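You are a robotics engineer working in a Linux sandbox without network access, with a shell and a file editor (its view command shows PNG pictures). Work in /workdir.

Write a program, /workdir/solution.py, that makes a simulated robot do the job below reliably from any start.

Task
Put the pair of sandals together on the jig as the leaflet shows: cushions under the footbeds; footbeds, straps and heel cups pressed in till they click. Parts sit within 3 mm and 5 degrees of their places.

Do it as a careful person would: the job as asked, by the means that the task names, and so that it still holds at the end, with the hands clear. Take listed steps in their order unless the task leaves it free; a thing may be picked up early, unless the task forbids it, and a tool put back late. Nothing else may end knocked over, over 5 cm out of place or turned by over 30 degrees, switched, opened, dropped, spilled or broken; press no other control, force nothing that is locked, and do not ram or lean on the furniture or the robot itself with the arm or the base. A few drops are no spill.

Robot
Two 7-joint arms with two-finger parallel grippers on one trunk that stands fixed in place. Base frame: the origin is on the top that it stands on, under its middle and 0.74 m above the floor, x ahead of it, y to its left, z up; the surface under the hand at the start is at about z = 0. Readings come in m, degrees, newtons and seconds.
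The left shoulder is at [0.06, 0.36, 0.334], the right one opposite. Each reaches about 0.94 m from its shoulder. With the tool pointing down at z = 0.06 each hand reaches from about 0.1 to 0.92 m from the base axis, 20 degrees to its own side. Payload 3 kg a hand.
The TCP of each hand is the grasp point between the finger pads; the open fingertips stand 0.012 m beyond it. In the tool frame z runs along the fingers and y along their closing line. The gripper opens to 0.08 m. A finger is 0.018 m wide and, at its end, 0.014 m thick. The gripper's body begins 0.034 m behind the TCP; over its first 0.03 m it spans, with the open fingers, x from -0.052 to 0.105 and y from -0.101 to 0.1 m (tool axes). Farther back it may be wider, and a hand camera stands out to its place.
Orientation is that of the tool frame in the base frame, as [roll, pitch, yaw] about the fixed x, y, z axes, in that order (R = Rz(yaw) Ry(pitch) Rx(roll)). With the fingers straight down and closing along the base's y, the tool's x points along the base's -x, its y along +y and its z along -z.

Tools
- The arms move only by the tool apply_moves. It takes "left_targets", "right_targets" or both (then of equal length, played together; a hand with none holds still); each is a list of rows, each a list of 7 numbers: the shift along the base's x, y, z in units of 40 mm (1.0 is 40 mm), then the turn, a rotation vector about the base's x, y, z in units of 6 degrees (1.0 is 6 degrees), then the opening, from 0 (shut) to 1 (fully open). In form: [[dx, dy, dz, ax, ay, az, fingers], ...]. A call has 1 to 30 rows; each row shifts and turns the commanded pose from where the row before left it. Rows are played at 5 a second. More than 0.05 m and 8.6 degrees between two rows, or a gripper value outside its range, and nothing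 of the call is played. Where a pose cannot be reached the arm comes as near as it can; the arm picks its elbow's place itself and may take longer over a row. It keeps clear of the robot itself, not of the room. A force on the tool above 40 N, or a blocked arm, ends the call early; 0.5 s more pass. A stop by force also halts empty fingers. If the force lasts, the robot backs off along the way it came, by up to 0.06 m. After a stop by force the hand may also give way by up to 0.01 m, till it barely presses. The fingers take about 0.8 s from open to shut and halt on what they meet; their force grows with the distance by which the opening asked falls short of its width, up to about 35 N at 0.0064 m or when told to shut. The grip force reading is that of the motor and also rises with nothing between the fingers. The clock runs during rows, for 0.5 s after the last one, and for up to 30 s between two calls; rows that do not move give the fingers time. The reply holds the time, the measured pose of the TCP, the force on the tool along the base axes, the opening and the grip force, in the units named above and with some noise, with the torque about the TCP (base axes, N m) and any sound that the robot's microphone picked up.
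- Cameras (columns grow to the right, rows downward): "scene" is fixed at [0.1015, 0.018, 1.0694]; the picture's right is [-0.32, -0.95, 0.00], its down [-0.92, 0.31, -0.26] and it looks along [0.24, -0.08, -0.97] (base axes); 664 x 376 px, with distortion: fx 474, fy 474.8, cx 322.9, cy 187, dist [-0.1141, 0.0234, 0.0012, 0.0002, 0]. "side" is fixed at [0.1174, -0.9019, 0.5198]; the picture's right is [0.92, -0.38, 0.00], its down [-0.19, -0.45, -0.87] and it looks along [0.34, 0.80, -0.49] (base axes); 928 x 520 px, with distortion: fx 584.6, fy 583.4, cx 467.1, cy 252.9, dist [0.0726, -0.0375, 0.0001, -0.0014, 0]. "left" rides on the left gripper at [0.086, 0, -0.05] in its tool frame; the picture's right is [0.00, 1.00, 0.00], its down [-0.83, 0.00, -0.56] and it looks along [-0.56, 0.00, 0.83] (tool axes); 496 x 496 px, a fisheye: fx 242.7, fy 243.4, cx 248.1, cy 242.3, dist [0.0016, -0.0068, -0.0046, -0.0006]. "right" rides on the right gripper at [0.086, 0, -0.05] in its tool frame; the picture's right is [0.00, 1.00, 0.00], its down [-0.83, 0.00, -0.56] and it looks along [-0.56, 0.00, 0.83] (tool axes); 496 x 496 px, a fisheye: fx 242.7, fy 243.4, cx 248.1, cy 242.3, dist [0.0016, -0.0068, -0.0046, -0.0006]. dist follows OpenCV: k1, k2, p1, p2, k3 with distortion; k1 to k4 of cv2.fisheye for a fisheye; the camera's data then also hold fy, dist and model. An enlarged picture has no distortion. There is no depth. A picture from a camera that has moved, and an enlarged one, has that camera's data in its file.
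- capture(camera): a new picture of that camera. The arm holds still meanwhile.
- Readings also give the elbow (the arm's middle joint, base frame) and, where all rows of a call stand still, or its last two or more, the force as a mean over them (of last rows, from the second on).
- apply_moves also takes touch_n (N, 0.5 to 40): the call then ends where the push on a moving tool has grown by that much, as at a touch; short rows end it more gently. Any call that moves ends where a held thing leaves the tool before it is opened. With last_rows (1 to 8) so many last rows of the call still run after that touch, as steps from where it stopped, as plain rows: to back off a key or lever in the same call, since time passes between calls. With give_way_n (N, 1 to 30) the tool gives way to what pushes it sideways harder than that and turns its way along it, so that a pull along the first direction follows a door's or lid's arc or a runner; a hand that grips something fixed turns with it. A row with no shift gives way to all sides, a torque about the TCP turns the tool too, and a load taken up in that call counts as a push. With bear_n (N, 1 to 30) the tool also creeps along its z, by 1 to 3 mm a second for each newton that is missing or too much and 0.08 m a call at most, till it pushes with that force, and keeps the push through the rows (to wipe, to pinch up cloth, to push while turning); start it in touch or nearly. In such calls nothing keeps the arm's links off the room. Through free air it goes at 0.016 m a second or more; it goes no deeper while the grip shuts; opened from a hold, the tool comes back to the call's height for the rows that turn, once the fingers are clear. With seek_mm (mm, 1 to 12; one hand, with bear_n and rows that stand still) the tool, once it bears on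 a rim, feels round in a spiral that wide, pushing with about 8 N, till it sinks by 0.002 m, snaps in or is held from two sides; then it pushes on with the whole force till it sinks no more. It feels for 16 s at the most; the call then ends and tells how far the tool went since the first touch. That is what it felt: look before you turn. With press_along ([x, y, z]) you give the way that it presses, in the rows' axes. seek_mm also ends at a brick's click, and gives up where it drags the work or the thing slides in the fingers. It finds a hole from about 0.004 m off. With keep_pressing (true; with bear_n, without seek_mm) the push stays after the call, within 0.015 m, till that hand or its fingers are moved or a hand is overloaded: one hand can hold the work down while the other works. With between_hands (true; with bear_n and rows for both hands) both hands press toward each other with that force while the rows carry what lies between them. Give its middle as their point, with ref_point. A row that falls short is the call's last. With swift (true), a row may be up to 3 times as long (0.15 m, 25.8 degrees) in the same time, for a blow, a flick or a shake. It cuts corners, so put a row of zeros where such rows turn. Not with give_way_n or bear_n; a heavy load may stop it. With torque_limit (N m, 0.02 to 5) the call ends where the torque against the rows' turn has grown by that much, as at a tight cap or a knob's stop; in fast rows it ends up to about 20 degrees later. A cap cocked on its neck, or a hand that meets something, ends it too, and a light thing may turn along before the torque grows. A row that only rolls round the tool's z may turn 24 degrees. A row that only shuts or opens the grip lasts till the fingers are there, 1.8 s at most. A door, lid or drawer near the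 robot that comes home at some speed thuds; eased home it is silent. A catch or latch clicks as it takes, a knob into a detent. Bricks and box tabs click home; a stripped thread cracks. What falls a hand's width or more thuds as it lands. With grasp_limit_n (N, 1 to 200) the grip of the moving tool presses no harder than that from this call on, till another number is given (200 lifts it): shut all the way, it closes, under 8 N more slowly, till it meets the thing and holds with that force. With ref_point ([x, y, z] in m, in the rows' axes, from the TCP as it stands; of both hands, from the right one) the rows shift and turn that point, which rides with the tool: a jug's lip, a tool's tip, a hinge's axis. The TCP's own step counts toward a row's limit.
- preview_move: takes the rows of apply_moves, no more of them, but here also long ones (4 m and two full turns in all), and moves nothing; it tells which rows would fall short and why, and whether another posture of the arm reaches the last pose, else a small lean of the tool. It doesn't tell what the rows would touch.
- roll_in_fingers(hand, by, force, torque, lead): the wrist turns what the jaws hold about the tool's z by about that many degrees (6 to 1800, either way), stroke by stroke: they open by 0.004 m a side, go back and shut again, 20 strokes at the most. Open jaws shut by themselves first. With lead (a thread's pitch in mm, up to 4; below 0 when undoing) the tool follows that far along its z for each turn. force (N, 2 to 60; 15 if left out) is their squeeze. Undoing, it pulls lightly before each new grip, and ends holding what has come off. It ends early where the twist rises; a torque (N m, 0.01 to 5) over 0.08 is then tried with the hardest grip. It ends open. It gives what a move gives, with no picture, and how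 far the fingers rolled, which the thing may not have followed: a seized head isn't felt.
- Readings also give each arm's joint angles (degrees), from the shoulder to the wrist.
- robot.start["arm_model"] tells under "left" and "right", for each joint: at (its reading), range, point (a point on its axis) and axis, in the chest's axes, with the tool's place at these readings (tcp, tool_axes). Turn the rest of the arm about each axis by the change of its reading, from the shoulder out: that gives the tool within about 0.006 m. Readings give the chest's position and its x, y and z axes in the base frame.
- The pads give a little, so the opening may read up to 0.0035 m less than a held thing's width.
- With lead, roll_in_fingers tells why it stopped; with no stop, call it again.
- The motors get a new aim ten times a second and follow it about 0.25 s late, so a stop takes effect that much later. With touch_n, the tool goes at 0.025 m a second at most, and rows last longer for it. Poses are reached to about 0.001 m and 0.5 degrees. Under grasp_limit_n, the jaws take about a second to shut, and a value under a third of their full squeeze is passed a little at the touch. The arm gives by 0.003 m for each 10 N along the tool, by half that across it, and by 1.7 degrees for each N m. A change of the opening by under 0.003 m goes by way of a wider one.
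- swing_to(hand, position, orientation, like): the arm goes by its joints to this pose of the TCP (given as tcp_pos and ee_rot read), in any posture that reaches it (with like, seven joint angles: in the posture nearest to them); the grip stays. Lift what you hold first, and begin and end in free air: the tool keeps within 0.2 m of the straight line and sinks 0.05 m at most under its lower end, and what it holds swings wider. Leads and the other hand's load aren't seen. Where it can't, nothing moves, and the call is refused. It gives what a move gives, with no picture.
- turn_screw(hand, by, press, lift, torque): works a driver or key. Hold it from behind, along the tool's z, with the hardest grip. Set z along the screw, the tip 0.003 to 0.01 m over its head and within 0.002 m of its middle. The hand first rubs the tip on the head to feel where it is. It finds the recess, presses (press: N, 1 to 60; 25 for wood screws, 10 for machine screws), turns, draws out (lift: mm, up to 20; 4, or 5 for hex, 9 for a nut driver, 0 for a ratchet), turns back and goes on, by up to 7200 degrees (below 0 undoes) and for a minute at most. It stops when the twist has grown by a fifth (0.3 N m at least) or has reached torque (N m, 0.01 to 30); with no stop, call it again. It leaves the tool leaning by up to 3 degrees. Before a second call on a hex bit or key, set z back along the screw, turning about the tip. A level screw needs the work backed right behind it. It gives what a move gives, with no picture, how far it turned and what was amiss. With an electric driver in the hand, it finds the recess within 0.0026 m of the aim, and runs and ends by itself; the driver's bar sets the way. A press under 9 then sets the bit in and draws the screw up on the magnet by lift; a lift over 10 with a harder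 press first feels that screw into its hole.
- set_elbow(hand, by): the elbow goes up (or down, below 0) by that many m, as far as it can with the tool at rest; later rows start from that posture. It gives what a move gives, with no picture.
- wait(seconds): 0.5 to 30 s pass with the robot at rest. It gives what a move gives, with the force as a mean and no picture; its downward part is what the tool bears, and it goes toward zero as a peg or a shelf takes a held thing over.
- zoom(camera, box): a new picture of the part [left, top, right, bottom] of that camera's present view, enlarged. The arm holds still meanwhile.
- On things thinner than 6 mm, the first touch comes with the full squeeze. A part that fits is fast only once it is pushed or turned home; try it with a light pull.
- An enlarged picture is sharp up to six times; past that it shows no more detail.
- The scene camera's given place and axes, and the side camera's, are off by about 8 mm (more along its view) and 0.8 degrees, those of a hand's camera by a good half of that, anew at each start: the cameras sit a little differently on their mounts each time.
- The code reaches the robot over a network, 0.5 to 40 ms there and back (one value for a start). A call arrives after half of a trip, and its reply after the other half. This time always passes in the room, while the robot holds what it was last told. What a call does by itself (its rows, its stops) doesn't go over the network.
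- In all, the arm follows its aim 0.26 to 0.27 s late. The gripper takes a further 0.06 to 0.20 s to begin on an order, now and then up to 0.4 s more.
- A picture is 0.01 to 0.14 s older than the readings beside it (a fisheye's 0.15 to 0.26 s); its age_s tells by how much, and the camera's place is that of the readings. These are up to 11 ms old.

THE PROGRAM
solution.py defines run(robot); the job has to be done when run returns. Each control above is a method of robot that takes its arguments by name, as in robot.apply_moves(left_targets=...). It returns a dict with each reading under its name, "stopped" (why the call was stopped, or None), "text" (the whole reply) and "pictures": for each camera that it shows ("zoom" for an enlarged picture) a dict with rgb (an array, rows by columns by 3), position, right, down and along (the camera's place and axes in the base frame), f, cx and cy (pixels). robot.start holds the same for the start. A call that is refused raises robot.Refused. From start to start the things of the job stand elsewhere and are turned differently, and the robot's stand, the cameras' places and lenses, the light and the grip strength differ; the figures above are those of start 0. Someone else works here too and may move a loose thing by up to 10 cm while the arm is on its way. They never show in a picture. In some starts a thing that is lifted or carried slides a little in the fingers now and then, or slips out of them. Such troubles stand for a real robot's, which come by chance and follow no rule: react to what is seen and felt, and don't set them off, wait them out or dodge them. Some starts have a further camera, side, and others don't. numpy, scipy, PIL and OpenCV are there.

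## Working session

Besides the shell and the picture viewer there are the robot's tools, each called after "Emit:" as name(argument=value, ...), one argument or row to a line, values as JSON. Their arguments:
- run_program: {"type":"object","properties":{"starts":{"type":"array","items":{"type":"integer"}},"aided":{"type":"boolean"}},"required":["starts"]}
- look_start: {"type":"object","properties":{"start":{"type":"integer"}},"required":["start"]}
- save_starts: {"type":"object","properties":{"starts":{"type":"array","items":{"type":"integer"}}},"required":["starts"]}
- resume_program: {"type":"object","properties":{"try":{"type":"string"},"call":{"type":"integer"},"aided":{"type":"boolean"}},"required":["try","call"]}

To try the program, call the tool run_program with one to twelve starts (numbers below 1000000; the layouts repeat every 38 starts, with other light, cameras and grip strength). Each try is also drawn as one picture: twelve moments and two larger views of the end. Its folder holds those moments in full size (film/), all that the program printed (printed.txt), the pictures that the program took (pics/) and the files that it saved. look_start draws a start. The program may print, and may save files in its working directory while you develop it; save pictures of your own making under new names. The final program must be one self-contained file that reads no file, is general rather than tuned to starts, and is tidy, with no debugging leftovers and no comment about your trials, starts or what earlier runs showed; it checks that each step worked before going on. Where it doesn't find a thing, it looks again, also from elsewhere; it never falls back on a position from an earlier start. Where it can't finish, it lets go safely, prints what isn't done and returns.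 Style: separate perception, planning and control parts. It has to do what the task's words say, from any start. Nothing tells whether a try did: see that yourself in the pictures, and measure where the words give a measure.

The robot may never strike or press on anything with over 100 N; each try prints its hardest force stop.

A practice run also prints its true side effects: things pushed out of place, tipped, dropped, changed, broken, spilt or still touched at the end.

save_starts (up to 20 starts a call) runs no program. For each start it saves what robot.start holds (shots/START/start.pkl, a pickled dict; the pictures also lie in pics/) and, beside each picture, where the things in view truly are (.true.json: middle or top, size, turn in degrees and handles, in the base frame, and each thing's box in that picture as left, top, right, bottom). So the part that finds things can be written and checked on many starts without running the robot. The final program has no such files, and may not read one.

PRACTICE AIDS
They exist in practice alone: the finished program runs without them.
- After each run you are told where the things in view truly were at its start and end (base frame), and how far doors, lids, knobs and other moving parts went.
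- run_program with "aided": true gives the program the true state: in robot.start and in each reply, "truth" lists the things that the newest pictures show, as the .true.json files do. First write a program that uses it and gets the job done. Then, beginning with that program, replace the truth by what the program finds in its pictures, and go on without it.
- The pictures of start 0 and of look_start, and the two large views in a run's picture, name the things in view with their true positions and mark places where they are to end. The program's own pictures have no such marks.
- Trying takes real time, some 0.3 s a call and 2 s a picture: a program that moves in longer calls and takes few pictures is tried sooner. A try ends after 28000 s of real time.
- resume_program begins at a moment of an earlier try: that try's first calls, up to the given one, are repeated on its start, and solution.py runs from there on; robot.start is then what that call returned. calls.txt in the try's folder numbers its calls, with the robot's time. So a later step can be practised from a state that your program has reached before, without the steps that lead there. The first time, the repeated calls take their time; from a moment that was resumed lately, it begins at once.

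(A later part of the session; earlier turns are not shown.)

```bash
cd /workdir/dev; ls; wc -l src/*; cat src/00_base.py src/10_parts.py
```

```text
ba.py
build.sh
cal0.pkl
cal18.pkl
collect.py
data.py
ed.py
exp1.py
exp2.py
geo.py
hooks.py
jit.py
jit2.py
kin0.py
lib0.py
load.py
mont.py
outl.pkl
outl.py
plotlay.py
refit.py
resid.py
rp.py
sf.py
smap.py
src
t1.py
t2.py
t_plan.py
t_search.py
t_search2.py
t_stereo.py
truth.py
viewlog.py
  141 src/00_base.py
  357 src/10_parts.py
  109 src/20_view.py
   84 src/22_fit.py
   87 src/24_search.py
   56 src/26_stereo.py
  227 src/40_kin.py
  158 src/45_plan.py
  199 src/60_control.py
  180 src/70_scout.py
  195 src/80_job.py
 1793 total
"""Puts a pair of sandals together on their jig, in the order of the leaflet.

The file has these parts: geometry, the models of the parts, perception (pictures to poses and obstacles),
planning (grasps, postures and ways), control (the robot's calls) and the job that ties them together.
Lengths are in metres, angles in radians and poses are 4 x 4 matrices in the base frame, unless said otherwise.
"""
from collections import namedtuple
from contextlib import suppress
from dataclasses import dataclass
from functools import cached_property
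from itertools import product

import cv2
import numpy as np
from scipy.interpolate import CubicSpline
from scipy.ndimage import label
from scipy.sparse.csgraph import dijkstra
from scipy.spatial import cKDTree
from scipy.spatial.transform import Rotation

MM = 0.001
DEG = np.pi / 180
HANDS = ("left", "right")
X, Y, Z = np.eye(3)

# ======================================================================================================================
# Geometry
# ======================================================================================================================


def turn(axis, angle):
    """Rotation matrices about the x (0), y (1) or z (2) axis, one for each angle."""
    angle = np.asarray(angle, float)
    i, j = (axis + 1) % 3, (axis + 2) % 3
    matrix = np.zeros(angle.shape + (3, 3))
    matrix[..., axis, axis] = 1
    matrix[..., i, i] = matrix[..., j, j] = np.cos(angle)
    matrix[..., j, i] = np.sin(angle)
    matrix[..., i, j] = -np.sin(angle)
    return matrix


def frame(position=(0, 0, 0), rotation=np.eye(3)):
    pose = np.eye(4)
    pose[:3, :3], pose[:3, 3] = rotation, position
    return pose


def inverse(pose):
    return frame(-pose[:3, :3].T @ pose[:3, 3], pose[:3, :3].T)


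def carry(pose, points):
    """Points given in the frame of a pose, as seen from outside it."""
    return np.asarray(points) @ pose[:3, :3].T + pose[:3, 3]


def raised(pose, height):
    return frame((0, 0, height)) @ pose


def nudge(step):
    """The small motion that is given as a shift followed by a rotation vector."""
    return frame(step[:3], Rotation.from_rotvec(step[3:]).as_matrix())


def difference(start, end):
    """The shift and the rotation vector, in base axes, that take one pose to another."""
    return end[:3, 3] - start[:3, 3], Rotation.from_matrix(end[:3, :3] @ start[:3, :3].T).as_rotvec()


def length(vectors):
    return np.linalg.norm(vectors, axis=-1)


def unit(vectors):
    return vectors / np.maximum(length(vectors), 1e-12)[..., None]


def dot(a, b):
    return np.einsum("...i,...i->...", a, b)


def lean(pose):
    """The angle between a pose's z axis and straight up."""
    return np.arccos(np.clip(pose[2, 2], -1, 1))


def lattice(*axes):
    return np.stack(np.meshgrid(*axes, indexing="ij"), -1).reshape(-1, len(axes))


def thinned(points, spacing):
    return points[np.unique(np.floor(points / spacing), axis=0, return_index=True)[1]]


def crossing(starts, ends, low, high):
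    """At which shares of their lengths lines enter and leave a box."""
    a, b = (np.array([low, high])[:, None] - starts) / (ends - starts + 1e-12)
    return np.minimum(a, b).max(-1).clip(0, 1), np.maximum(a, b).min(-1).clip(0, 1)


def box_skin(low, high, spacing):
    points = lattice(*[np.linspace(a, b, int((b - a) / spacing) + 2) for a, b in zip(low, high)])
    return points[(np.isclose(points, low) | np.isclose(points, high)).any(1)]


# ======================================================================================================================
# Model of the hand, in the tool frame
# ======================================================================================================================

DOWN = np.diag([-1.0, 1.0, -1.0])
WIDEST = 80 * MM
CAMERA_MOUNT = frame((0.0863, 0, -0.0508), turn(2, 90 * DEG) @ turn(0, -34.2 * DEG))
PALM_BOXES = MM * np.array([
    [(-21, -101, -50), (21, 101, -34)],
    [(-31, -103, -108), (31, 103, -50)],
    [(-53, -19, -82), (-30, 19, -44)],
    [(74, -20, -84), (110, 20, -48)],
    [(30, -14, -115), (80, 14, -62)],
    [(-90, -45, -160), (45, 45, -108)],
])
FINGER_BOXES = MM * np.array([
    [(-9, 0, -5), (9, 15, 12.5)],
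    [(-10, 1, -14), (10, 21, -5)],
    [(-11, 2, -34), (11, 27, -14)],
])
PALM_SKIN = np.concatenate([box_skin(low, high, 8 * MM) for low, high in PALM_BOXES])
FINGER_SKIN = np.concatenate([box_skin(low, high, 3.5 * MM) for low, high in FINGER_BOXES])


def finger_skin(opening):
    one = FINGER_SKIN + (0, opening / 2, 0)
    return np.concatenate([one, one * (1, -1, 1)])


def hand_boxes(opening):
    one = FINGER_BOXES + (0, opening / 2, 0)
    return np.concatenate([PALM_BOXES, one, np.sort(one * (1, -1, 1), axis=1)])


# ======================================================================================================================
# Models of the parts, in mm: x points to the toes and z up from the surface that a part stands on
# ======================================================================================================================

RIGHT_SOLE = [
    (-96.9, 0), (-92.6, -15.9), (-80.4, -27.1), (-64.5, -31.9), (-47.8, -32.2), (-31.1, -31.1), (-14.4, -31.7),
    (2.1, -34.5), (18.5, -37.7), (35.1, -39.8), (51.8, -39.1), (67.6, -34.1), (80.9, -24), (91, -10.7), (96.8, 4.8),
    (94.3, 21.1), (83.3, 33.4), (67.6, 38.9), (50.9, 40.1), (34.2, 39.4), (17.6, 37.7), (1.2, 34.3), (-14.8, 29.7),
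    (-23, 28.6), (-31.3, 29.5), (-47.7, 32.5), (-64.4, 32.1), (-80.2, 27), (-92.5, 15.9)]
RIGHT_FOOTBED = [
    (-86.6, 0), (-83.6, -10.7), (-75.1, -18), (-64.4, -21.2), (-53.2, -22.5), (-41.9, -22.3), (-30.7, -21.6),
    (-19.4, -21.8), (-8.2, -22.9), (3, -23.6), (8.7, -23.8), (14, -25.6), (19, -28), (24.5, -29.1), (35.7, -30.3),
    (47, -30.1), (58, -27.7), (67.8, -22.3), (76, -14.5), (82.5, -5.4), (86.6, 5.1), (85.6, 16.2), (78.8, 24.9),
    (68.4, 29.2), (57.3, 30.8), (46, 30.8), (34.8, 30.3), (23.6, 29.3), (18.1, 27.9), (13.2, 25.2), (7.8, 23.8),
    (2.1, 23.7), (-8.8, 21.5), (-19.9, 19.4), (-31.1, 20.1), (-42.2, 22.3), (-53.4, 23), (-64.6, 21.5), (-75.2, 17.9),
    (-83.7, 10.7)]
STUDS = (-20, 73)
POCKETS = ((-58, 14.7), (40, 18.7))
SIDE_SLOTS = ((42, 34, 17.4), (0, 26.5, 17.4), (-40, 25.5, 17.4), (-69, 24.5, 11.4))
RIGHT_PINS = ((-91, -25.5), (-91, 25.5), (75.1, -35.3), (89.7, 34.6))
JIG_TOP, SOLE_TOP, TAB_DEPTH = 21, 20, 11.5
SOLE_AHEAD, SOLE_ASIDE = 8, 56
SIDES = {"left": -1, "right": 1}
TINTED, PLAIN, DRAWN = range(3)


def smooth_outline(points, side):
    """A closed curve through the points of a right part's outline, mirrored for a left one."""
    points = np.array(points + points[:1])
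    run = np.r_[0, np.cumsum(length(np.diff(points, axis=0)))]
    curve = CubicSpline(run, points, bc_type="periodic")(np.linspace(0, run[-1], 170, endpoint=False))
    return (curve * (1, side))[::side]


def arc(x, y, half_width, half_height, angles):
    return np.c_[x + half_width * np.cos(angles), y + half_height * np.sin(angles)]


def circle(x, y, radius):
    return arc(x, y, radius, radius, np.linspace(0, 2 * np.pi, int(14 + 2.5 * radius), endpoint=False))


def rectangle(x, y, width, height):
    return (x, y) + np.array([(-1, -1), (1, -1), (1, 1), (-1, 1)]) * (width / 2, height / 2)


class Shape:
    """A body made of prisms: samples of its edges, points on its skin and the space that it fills.

    An edge sample holds a point, the edge's direction, the normals of the two faces that meet there and a style:
    TINTED where the body has its own colour, PLAIN where it has not, DRAWN for a dark line on a face.
    """
    PIXELS_PER_MM = 4

    def __init__(self, spacing=2.5):
        self.spacing = spacing
        self.edges, self.styles = np.zeros((0, 4, 3)), np.zeros(0, int)
        self.faces, self.prisms, self.pockets = [], [], []

    def _walk(self, outline):
        """Points along an anticlockwise outline, with its direction and outward normal there."""
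        corners = np.c_[outline, np.zeros(len(outline))]
        sides = np.roll(corners, -1, 0) - corners
        counts = np.maximum(1, np.round(length(sides) / self.spacing)).astype(int)
        shares = np.concatenate([(np.arange(count) + 0.5) / count for count in counts])[:, None]
        along = unit(sides).repeat(counts, 0)
        return corners.repeat(counts, 0) + shares * sides.repeat(counts, 0), along, np.cross(along, (0, 0, 1))

    def _add_edges(self, points, along, normal_a, normal_b, style, order=(0, 1, 2)):
        samples = np.stack(np.broadcast_arrays(points * MM, along, normal_a, normal_b), 1)
        self.edges = np.concatenate([self.edges, samples[..., order]])
        self.styles = np.r_[self.styles, [style] * len(samples)]

    def prism(self, outline, low, high, style=TINTED, slope=0, order=(0, 1, 2), ends=(-1, 1), sides=True):
        """Adds an outline drawn out from low to high + slope * x; order tells which of its axes are the body's."""
        points, along, outward = self._walk(outline)
        up = np.array([0, 0, 1.0])
        if -1 in ends:
            self._add_edges(points + low * up, along, -up, outward, style, order)
        if 1 in ends:
            self._add_edges(points + (high + slope * points[:, :1]) * up, unit(along + slope * along[:, :1] * up),
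                            unit(np.array([-slope, 0, 1])), outward, style, order)
        normals = np.cross(unit(np.c_[np.roll(outline, -1, 0) - outline, np.zeros(len(outline))]), up)
        for index, (x, y) in enumerate(outline if sides else ()):
            column = lattice([x], [y], np.arange(low + self.spacing / 2, high + slope * x - 0.5, self.spacing))
            self._add_edges(column, up, normals[index - 1], normals[index], style, order)
        corner = outline.min(0) - 1
        pixels = np.round((outline - corner) * self.PIXELS_PER_MM).astype(np.int32)
        mask = cv2.fillPoly(np.zeros(pixels.max(0) + 2, np.uint8), [np.flip(pixels, 1).copy()], 1) > 0
        self.prisms.append((mask, corner, low, high, slope, np.argsort(order)))
        inside = corner + 3 * np.argwhere(mask[::3 * self.PIXELS_PER_MM, ::3 * self.PIXELS_PER_MM])
        for height in (low + 0 * inside[:, 0], high + slope * inside[:, 0]):
            self.faces.append(np.c_[inside, height][:, order] * MM)
        return self

    def chamfer(self, outline, height, up, size):
        points, along, outward = self._walk(outline)
        self._add_edges(points + height * Z - size * up, along, outward, unit(outward + up), TINTED)
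        self._add_edges(points + height * Z - size * outward, along, up, unit(outward + up), TINTED)

    def hole(self, outline, height):
        points, along, outward = self._walk(outline)
        self._add_edges(points + (0, 0, height), along, (0, 0, 1), -outward, PLAIN)

    def pocket(self, x, radius, floor, height):
        self.hole(circle(x, 0, radius), height)
        self.pockets.append(MM * np.array([x, radius, floor]))
        for face in self.faces:
            inside = length(face[:, :2] - (x * MM, 0)) < radius * MM
            face[inside, 2] = np.minimum(face[inside, 2], floor * MM)

    def line(self, outline, height):
        points, along, _ = self._walk(outline)
        self._add_edges(points + (0, 0, height), along, (0, 0, 1), (0, 0, 1), DRAWN)

    @cached_property
    def skin(self):
        return np.concatenate([self.edges[:, 0]] + self.faces)

    @cached_property
    def sparse_skin(self):
        return thinned(self.skin, 3 * self.spacing * MM)

    @cached_property
    def core(self):
        """Points just inside the body where it has its own colour."""
        points, _, normal_a, normal_b = self.edges[self.styles == TINTED].transpose(1, 0, 2)
        return thinned(points - 0.7 * self.spacing * MM * unit(normal_a + normal_b), 2 * self.spacing * MM)

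    @cached_property
    def bounds(self):
        return np.array([self.skin.min(0), self.skin.max(0)])

    @cached_property
    def middle(self):
        return self.bounds.mean(0)

    @cached_property
    def radius(self):
        return length(self.skin - self.middle).max()

    def contains(self, points):
        near = ((points > self.bounds[0]) & (points < self.bounds[1])).all(-1)
        for x, radius, floor in self.pockets:
            near &= (length(points[..., :2] - (x, 0)) > radius) | (points[..., 2] < floor)
        inside = np.zeros(near.sum(), bool)
        for mask, corner, low, high, slope, order in self.prisms:
            local = points[near][:, order] / MM
            i, j = np.clip(np.round((local[:, :2] - corner) * self.PIXELS_PER_MM), 0, np.subtract(mask.shape, 1)).T
            between = (local[:, 2] > low) & (local[:, 2] < high + slope * local[:, 0])
            inside |= mask[i.astype(int), j.astype(int)] & between
        near[near] = inside
        return near


def jig_shape():
    shape = Shape(4).prism(rectangle(0, 0, 236, 220), 0, JIG_TOP - 1)
    for side in SIDES.values():
        origin = np.array([SOLE_AHEAD, -side * SOLE_ASIDE])
        shape.line(origin + smooth_outline(RIGHT_SOLE, side), JIG_TOP - 0.4)
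        for x, y in origin + np.multiply(RIGHT_PINS, (1, side)):
            shape.prism(circle(x, y, 2.7)[::2], JIG_TOP, JIG_TOP + 10.3, PLAIN, ends=(1,), sides=False)
    return shape


def sole_shape(side):
    shape = Shape(3).prism(smooth_outline(RIGHT_SOLE, side), 0, SOLE_TOP)
    for x in STUDS:
        shape.prism(circle(x, 0, 2.8)[::2], SOLE_TOP, SOLE_TOP + 8, PLAIN, ends=(1,), sides=False)
    for x, radius in POCKETS:
        shape.pocket(x, radius, SOLE_TOP - 9, SOLE_TOP)
    for (x, y, size), sign in product(SIDE_SLOTS, (1, -1)):
        shape.hole(rectangle(x, sign * y, size, 4.4), SOLE_TOP)
    shape.hole(rectangle(-90.5, 0, 4.4, 15.4), SOLE_TOP)
    return shape


def footbed_shape(side):
    shape = Shape(3).prism(smooth_outline(RIGHT_FOOTBED, side), 0, 8)
    for x in STUDS:
        shape.hole(circle(x, 0, 4.8), 8)
    return shape


def strap_shape(span, height):
    half, angles = span / 2, np.linspace(0, np.pi, 33)
    outer, inner = arc(0, 24, half, height - 24, angles), arc(0, 24, half - 3, height - 27, angles[::-1])
    band = np.vstack([outer, (-half, 13), (3 - half, 13), inner, (half - 3, 13), (half, 13)])
    shape = Shape().prism(band, -8, 8, order=(2, 0, 1))
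    for sign in (1, -1):
        shape.prism(rectangle(sign * (half - 1.5), 6.5, 3, 13), -8, 8, PLAIN, order=(2, 0, 1))
    return shape


def cup_shape():
    angles = np.linspace(np.pi / 2, 3 * np.pi / 2, 29)
    wall = np.vstack([(0, 26), arc(-3, 0, 26, 26, angles), (0, -26), (0, -23), arc(-3, 0, 23, 23, angles[::-1]), (0, 23)])
    shape = Shape().prism(wall, 12, 35.5, slope=-15.5 / 29)
    for tab in (rectangle(-6, 24.5, 10, 3), rectangle(-6, -24.5, 10, 3), rectangle(-27.5, 0, 3, 14)):
        shape.prism(tab, 0, 12, PLAIN, ends=(-1,))
    return shape




# A hold: the point between the pads, the line along which they close, the part's width there, how far above that point
# the tool should be, and how awkward the hold is.
Hold = namedtuple("Hold", "point axis width rise cost")
# A colour: log(red / green), log(blue / green) and the log of the brightness beside the table's, each with its spread.
Colour = namedtuple("Colour", "mean spread")
TABLE = Colour((0.08, -0.23, 0), (0.045, 0.08, 0.6))
NAVY = Colour((-0.11, 0.24, -1.05), (0.09, 0.14, 0.6))


@dataclass(eq=False)
class Kind:
    """A kind of part, with its lengths in mm."""
    name: str
    shape: Shape
    colour: Colour
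    holds: list = ()
    seat: tuple = ()        # its place on the jig or the sole
    lead: float = 0         # how far it sinks into that place
    turns: int = 1          # in how many turns about z it looks the same
    undersides: list = ()   # the directions that may point down when it has tipped over
    drop: float = 0         # how far above its place the fingers have to let go
    clicks: bool = False    # whether it latches there


def sole_kind(name, side):
    holds = [Hold((-22, -1.2 * side, 12), Y, 61, 4, 0), Hold((-56, 0, 12), Y, 65, 4, 1.5),
             Hold((40, 28, 17), Y, 23.5, 8, 4), Hold((40, -28, 17), Y, 23.5, 8, 4)]
    colour = Colour((0.04, -0.1, 0.2), (0.045, 0.055, 0.35))
    return Kind(name + " sole", sole_shape(side), colour, holds, (SOLE_AHEAD, -side * SOLE_ASIDE, JIG_TOP), 11)


def footbed_kind(name, side):
    holds = [Hold((-21, -1.1 * side, 5), Y, 42, 9, 0), Hold((42, 0, 5), Y, 61, 9, 2), Hold((-50, 0, 5), Y, 45.5, 9, 2.5)]
    colour = Colour((-0.09, 0.14, -0.65), (0.07, 0.09, 0.5))
    return Kind(name + " footbed", footbed_shape(side), colour, holds, (0, 0, SOLE_TOP), 8, clicks=True)


def cushion_kind(name, x, diameter, colour):
    outline = circle(0, 0, diameter / 2)
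    shape = Shape(1.5).prism(outline, 0, 9, ends=(), sides=False)
    shape.chamfer(outline, 0, -Z, 1)
    shape.chamfer(outline, 9, Z, 1)
    return Kind(name, shape, colour, [Hold((0, 0, 6.5), Y, diameter, 9.5, 0)], (x, 0, SOLE_TOP - 9), 9, 12, drop=7)


def strap_kind(name, x, span, height, colour):
    holds = [Hold((0, 0, 18 + height / 8), Y, span, 4.5, 0), Hold((0, 0, 21 + height / 7), Y, span, 4, 2),
             Hold((0, 0, height - 3), X, 16, 4, 4)]
    seat = (x, 0, SOLE_TOP - TAB_DEPTH)
    return Kind(name, strap_shape(span, height), colour, holds, seat, TAB_DEPTH, 2, [X, Z], clicks=True)


JIG = Kind("jig", jig_shape(), Colour((0.22, -0.39, -0.1), (0.05, 0.09, 0.5)))
SOLES = {side: sole_kind(name, side) for name, side in SIDES.items()}
FOOTBEDS = {side: footbed_kind(name, side) for name, side in SIDES.items()}
CUSHIONS = [cushion_kind("heel cushion", -58, 28, Colour((0.83, -0.3, -0.6), (0.24, 0.13, 0.6))),
            cushion_kind("ball cushion", 40, 36, Colour((0.45, -0.88, -0.35), (0.12, 0.24, 0.6)))]
STRAPS = [strap_kind("toe strap", 42, 71, 44, NAVY),
          strap_kind("instep strap", 0, 56, 55.5, Colour((-0.6, -0.03, -0.6), (0.28, 0.09, 0.6))),
          strap_kind("ankle strap", -40, 54, 64.5, Colour((-0.01, -0.03, -0.33), (0.045, 0.07, 0.35)))]
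CUP = Kind("heel cup", cup_shape(), NAVY, [Hold((-6, 0, 29), Y, 52, 8, 0), Hold((-27, 0, 42), X, 4.5, 3, 3)],
           (-63, 0, SOLE_TOP - TAB_DEPTH), TAB_DEPTH, 1, [X, -X, unit(np.array([15.5, 0, 29]))], clicks=True)
KINDS = [*SOLES.values(), *FOOTBEDS.values(), *CUSHIONS, *STRAPS, CUP]
# The leaflet's steps: each is a kind of part and the side of the sandal that gets it.
STEPS = ([(SOLES[side], side) for side in SIDES.values()]
         + [(kind, side) for side in SIDES.values() for kind in CUSHIONS]
         + [(FOOTBEDS[side], side) for side in SIDES.values()]
         + list(product(STRAPS + [CUP], SIDES.values())))


def rests(kind):
    """The poses in which a kind of part can lie on a surface through the origin, the upright one first."""
    poses = []
    for down in [-Z, *kind.undersides]:
        rotation = turn(1, np.arctan2(down[0], -down[2]))
        middle, foot = rotation @ kind.shape.middle, (kind.shape.skin @ rotation[2]).min()
        poses.append(frame((-middle[0], -middle[1], -foot), rotation))
    return poses


def twins(kind, pose):
    """The poses in which a part looks just as in this one."""
    return [pose @ frame(rotation=turn(2, 2 * np.pi * index / kind.turns)) for index in range(kind.turns)]


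def deviation(kind, pose, place):
    """How far a part is from a place, and by what angle it is turned from it."""
    shift = length(carry(pose, kind.shape.middle) - carry(place, kind.shape.middle))
    if kind.turns > 2:
        return shift, np.arcsin(min(1, length(np.cross(pose[:3, 2], place[:3, 2]))))
    return shift, min(length(difference(twin, place)[1]) for twin in twins(kind, pose))


class Thing:
    """A part or the jig, where it is believed to be. A part that sits in its place has a base: the jig or a sole."""

    def __init__(self, kind, pose, merit=0):
        self.kind, self.pose, self.merit, self.base = kind, pose, merit, None

    @property
    def middle(self):
        return carry(self.pose, self.kind.shape.middle)

    @property
    def skin(self):
        return carry(self.pose, self.kind.shape.skin)

    @property
    def sparse_skin(self):
        return carry(self.pose, self.kind.shape.sparse_skin)


class Scene:
    """What is known of the table: the jig and the parts, points on all other things, and points of bare table."""

    def __init__(self):
        self.things, self.obstacles, self.bare = [], np.zeros((0, 3)), np.zeros((0, 3))

    def others(self, *things):
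        return [thing for thing in self.things if thing not in things]

    def all_of(self, kind):
        return [thing for thing in self.things if thing.kind is kind]

    def loose(self, *kinds):
        return [thing for kind in kinds for thing in self.all_of(kind) if thing.base is None]

    def lacking(self, kind):
        return max(1, sum(wanted is kind for wanted, _ in STEPS)) - len(self.all_of(kind))

    def add(self, thing):
        """Takes a thing in; where there are too many of its kind then, the least convincing one goes."""
        self.things.append(thing)
        if self.lacking(thing.kind) < 0:
            self.things.remove(min(self.loose(thing.kind), key=lambda other: other.merit))

    def base_for(self, kind, side):
        return self.all_of(JIG if kind is SOLES[side] else SOLES[side])[0]

    def move(self, thing, pose):
        """Gives a thing a new pose; what sits on it goes along."""
        for rider in self.things:
            if rider.base is thing:
                self.move(rider, pose @ inverse(thing.pose) @ rider.pose)
        thing.pose = pose

    def points(self, *left_out):
        return np.concatenate([self.obstacles] + [thing.skin for thing in self.others(*left_out)])


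def seat_on(base, kind):
    return base.pose @ frame(np.multiply(kind.seat, MM))
```

```bash
cd /workdir/dev; cat src/20_view.py src/22_fit.py
```

```text
# ======================================================================================================================
# Perception
# ======================================================================================================================


class Eye:
    """What has been learnt about a hand's camera: the error of its mount, in the tool frame, and its colour cast."""

    def __init__(self):
        self.correction = np.eye(4)
        self.cast = np.zeros(2)


def sample(image, pixels):
    """An image's values at an array of pixel positions."""
    flat = np.ascontiguousarray(pixels, np.float32).reshape(-1, 2)
    rows = np.resize(flat, (len(flat) // 1000 + 1, 1000, 2))
    values = cv2.remap(image, rows, None, cv2.INTER_LINEAR, borderMode=cv2.BORDER_REPLICATE)
    return values.reshape((-1,) + image.shape[2:])[:len(flat)].reshape(pixels.shape[:-1] + image.shape[2:])


def blurred(image, sigma):
    return cv2.GaussianBlur(image, (0, 0), sigma)


class View:
    """A picture from a hand's camera, with the hand's pose and opening."""
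    MIXING = np.float32([(1, -1, 0), (0, -1, 1), (0.3, 0.45, 0.25)])

    def __init__(self, picture, eye, tool, opening):
        axes = Rotation.from_matrix(np.transpose([picture["right"], picture["down"], picture["along"]])).as_matrix()
        self.mount = inverse(tool) @ frame(picture["position"], axes)
        self.eye, self.tool, self.opening = eye, tool, opening
        self.focal = np.array([picture["f"], picture.get("fy", picture["f"])])
        self.centre = np.array([picture["cx"], picture["cy"]])
        self.distortion = picture.get("dist")
        self.rgb = np.asarray(picture["rgb"])
        self.size = np.array(self.rgb.shape[1::-1])

    @property
    def pose(self):
        return self.tool @ self.eye.correction @ self.mount

    @cached_property
    def colours(self):
        """For each pixel log(red / green), log(blue / green) and the log of its brightness."""
        return np.log(self.rgb + np.float32(10)) @ self.MIXING.T

    @cached_property
    def background(self):
        brightness = self.colours[::8, ::8, 2]
        return np.percentile(brightness[brightness >= min(np.log(20), brightness.max())], 60)

    def likeness(self, colour, pixels=None):
        """From 0 to 1, how much all or some pixels look like a colour, allowing for channels that are burnt out."""
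        rgb = self.rgb if pixels is None else sample(self.rgb, pixels)
        mean = np.float32(colour.mean) + np.float32([*self.eye.cast, self.background])
        logs, tint = np.log(rgb + np.float32(10)), np.float32([mean[0], 0, mean[1]])
        burnt = (rgb > 248).any(-1)
        levels = logs[burnt] - tint
        logs[burnt] += (rgb[burnt] > 248) * np.minimum(levels.max(-1, keepdims=True) - levels, 0.3)
        misfit = (logs @ self.MIXING.T - mean) / np.float32(colour.spread)
        return 1 / (1 + (dot(misfit, misfit) / 3) ** 3)

    def project(self, points):
        local = carry(inverse(self.pose), points)
        if self.distortion is None:
            scale = 1 / np.maximum(local[..., 2], 1e-4)
        else:
            radius = length(local[..., :2]) + 1e-9
            angle = np.minimum(np.arctan2(radius, local[..., 2]), 1.5)
            scale = angle * np.polyval([*self.distortion[::-1], 1], angle ** 2) / radius
        return local[..., :2] * scale[..., None] * self.focal + self.centre

    def pixel_size(self, point):
        """The length that one pixel covers at a point."""
        across = unit(np.cross(point - self.pose[:3, 3], self.pose[:3, 1]))
        return MM / length(self.project(point + MM * across) - self.project(point))

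    def shows(self, points, margin=MM):
        """Which points are in the picture and not behind the hand."""
        pixels = self.project(points)
        shown = ((pixels > 3) & (pixels < self.size - 4)).all(-1)
        shown &= unit(points - self.pose[:3, 3]) @ self.pose[:3, 2] > np.cos(64 * DEG)
        start, lens = carry(inverse(self.tool), points[shown]), (self.eye.correction @ self.mount)[:3, 3]
        spans = [crossing(start, lens, low - margin, high + margin)
                 for low, high in hand_boxes(self.opening) if high[0] < lens[0] / 2]
        shown[shown] = np.all([enter >= leave for enter, leave in spans], axis=0)
        return shown

    def sees(self, points, things):
        """Which points it shows, and not behind one of the things."""
        seen = self.shows(points)
        seen[seen] = in_sight(points[seen], self.pose[:3, 3], things)
        return seen


def in_sight(points, lens, things):
    """Which points none of the things hides from a lens."""
    seen = np.ones(len(points), bool)
    for thing in things:
        shape, inward = thing.kind.shape, inverse(thing.pose)
        start, end = carry(inward, points), carry(inward, lens)
        enter, leave = crossing(start, end, *shape.bounds)
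        near = seen & (enter < leave)
        if near.any():
            shares = np.linspace(enter[near], leave[near], 30)[..., None]
            seen[near] = ~shape.contains(start[near] + shares * (end - start[near])).any(0)
    return seen


# A match of a model with pictures: the shares of its edges that were met, of its colour and of it that was in sight.
Match = namedtuple("Match", "pose edges colour sight")
# What was found across a model's edges: their points, how a shift of each moves it across its edge in the picture,
# how it moves when blur swells the outline, and the distances and strengths of the edges in the picture near it.
Trace = namedtuple("Trace", "points pulls swells distances strengths")


def facing_edges(shape, pose, lens, every=1):
    """A shape's edges that may show from a lens: points, directions, outward normals, styles and which are outlines."""
    points, along, normal_a, normal_b = (shape.edges[::every] @ pose[:3, :3].T).transpose(1, 0, 2)
    points, styles = points + pose[:3, 3], shape.styles[::every]
    faces_a, faces_b = dot(normal_a, lens - points) > 0, dot(normal_b, lens - points) > 0
    outline = faces_a != faces_b
    keep = outline | (faces_a & ((dot(normal_a, normal_b) < 0.75) | (styles == DRAWN)))
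    return points[keep], along[keep], unit(normal_a + normal_b)[keep], styles[keep], outline[keep]


def trace_edges(view, thing, others, scale):
    """Searches across each visible edge of a thing, as far as three times a scale, for edges in the picture."""
    lens = view.pose[:3, 3]
    points, along, outward, styles, outline = facing_edges(thing.kind.shape, thing.pose, lens)
    across = np.cross(along, unit(points - lens))
    seen = view.sees(points + 1.3 * MM * outward, [thing, *others]) & (length(across) > 0.2)
    swells = (outline * np.sign(dot(across, outward)))[seen]
    points, along, across, styles = points[seen], along[seen], across[seen], styles[seen]
    step = scale / 3
    distances = step * np.arange(-11, 12)
    image = blurred(view.colours, max(0.6, 0.8 * step / view.pixel_size(thing.middle)))
    lines = points[:, None] + distances[:, None] * unit(across)[:, None]
    profile = np.mean([sample(image, view.project(lines + aside * MM * along[:, None])) for aside in (-1, 0, 1)], axis=0)
    before, here, after = profile[:, :-4], profile[:, 2:-2], profile[:, 4:]
    contrast = np.where((styles == DRAWN)[:, None], (before + after - 2 * here)[..., 2].clip(0),
                        1.5 * length(profile[:, 3:-1] - profile[:, 1:-3]))
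    before, here, after = contrast[:, :-2], contrast[:, 1:-1], contrast[:, 2:]
    peaks = (here > before) & (here >= after)
    distances = distances[3:-3] + step * (after - before) / np.where(peaks, 4 * here - 2 * before - 2 * after, np.inf)
    strengths = peaks * here ** 2 / (here ** 2 + 0.07 ** 2) * here / (here.max(1, keepdims=True) + 1e-6)
    return Trace(points, across, swells, distances, strengths)


def leverage(pivot, trace):
    """How far each edge moves across itself for a shift along or a turn about each axis of a pivot."""
    pulls = unit(trace.pulls) @ pivot[:3, :3]
    return np.c_[pulls, np.cross(carry(inverse(pivot), trace.points), pulls)]


def align(views, thing, others, loose, reach, pivot=None, mount_play=np.zeros(6)):
    """Fits a thing's edges to pictures in which they lie within a reach of where they are expected.

    loose tells how far it may be off along and about the axes of the pivot (by default the base's, at its middle).
    With mount_play the error of the camera's mount is fitted as well.
    """
    pivot = frame(thing.middle) if pivot is None else pivot
    spread, state, eye = np.r_[loose, mount_play, 0.2 * MM], np.zeros(13), views[0].eye
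    spread[5] *= thing.kind.turns <= 2
    correction, trial = eye.correction, Thing(thing.kind, thing.pose)
    finest = max(0.25 * MM, 1.3 * min(view.pixel_size(thing.middle) for view in views))
    coarsest = max(reach / 2, finest)
    for scale in [*np.geomspace(coarsest, finest, 2 + int(2 * np.log(coarsest / finest))), finest]:
        traces = [trace_edges(view, trial, others, scale) for view in views]
        slopes = spread * np.concatenate([np.c_[leverage(pivot, trace), -leverage(view.tool, trace), trace.swells]
                                          for view, trace in zip(views, traces)]) / scale
        _, pulls, _, distances, strengths = map(np.concatenate, zip(*traces))
        targets, sizes = distances / scale + (slopes @ state)[:, None], length(pulls)
        for width in (1.5, 1.2, 1, 1, 0.8, 0.8):
            nearness = strengths * np.exp(-0.5 * ((targets - (slopes @ state)[:, None]) / width) ** 2)
            total = nearness.sum(1) + 1e-9
            weighted = slopes.T * (sizes * total / (total + 0.15) * 120 / (len(sizes) + 120))
            state = np.linalg.solve(weighted @ slopes + np.eye(13), weighted @ (dot(nearness, targets) / total))
        trial.pose = pivot @ nudge((spread * state)[:6]) @ inverse(pivot) @ thing.pose
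        eye.correction = nudge((spread * state)[6:12]) @ correction
    met = (strengths * np.exp(-0.5 * (distances / max(finest, 0.8 * MM)) ** 2)).max(1, initial=0)
    core = carry(trial.pose, thing.kind.shape.core)
    colours = np.concatenate([view.likeness(thing.kind.colour, view.project(core))[view.sees(core, others)]
                              for view in views])
    return Match(trial.pose, met @ sizes / (sizes.sum() + 1), colours.sum() / (len(colours) + 1),
                 len(colours) / len(core) / len(views))


def play(x=0, y=0, z=0, roll=0, pitch=0, yaw=0):
    """How far a pose may be off, given in mm and degrees."""
    return np.array([x * MM, y * MM, z * MM, roll * DEG, pitch * DEG, yaw * DEG])
```

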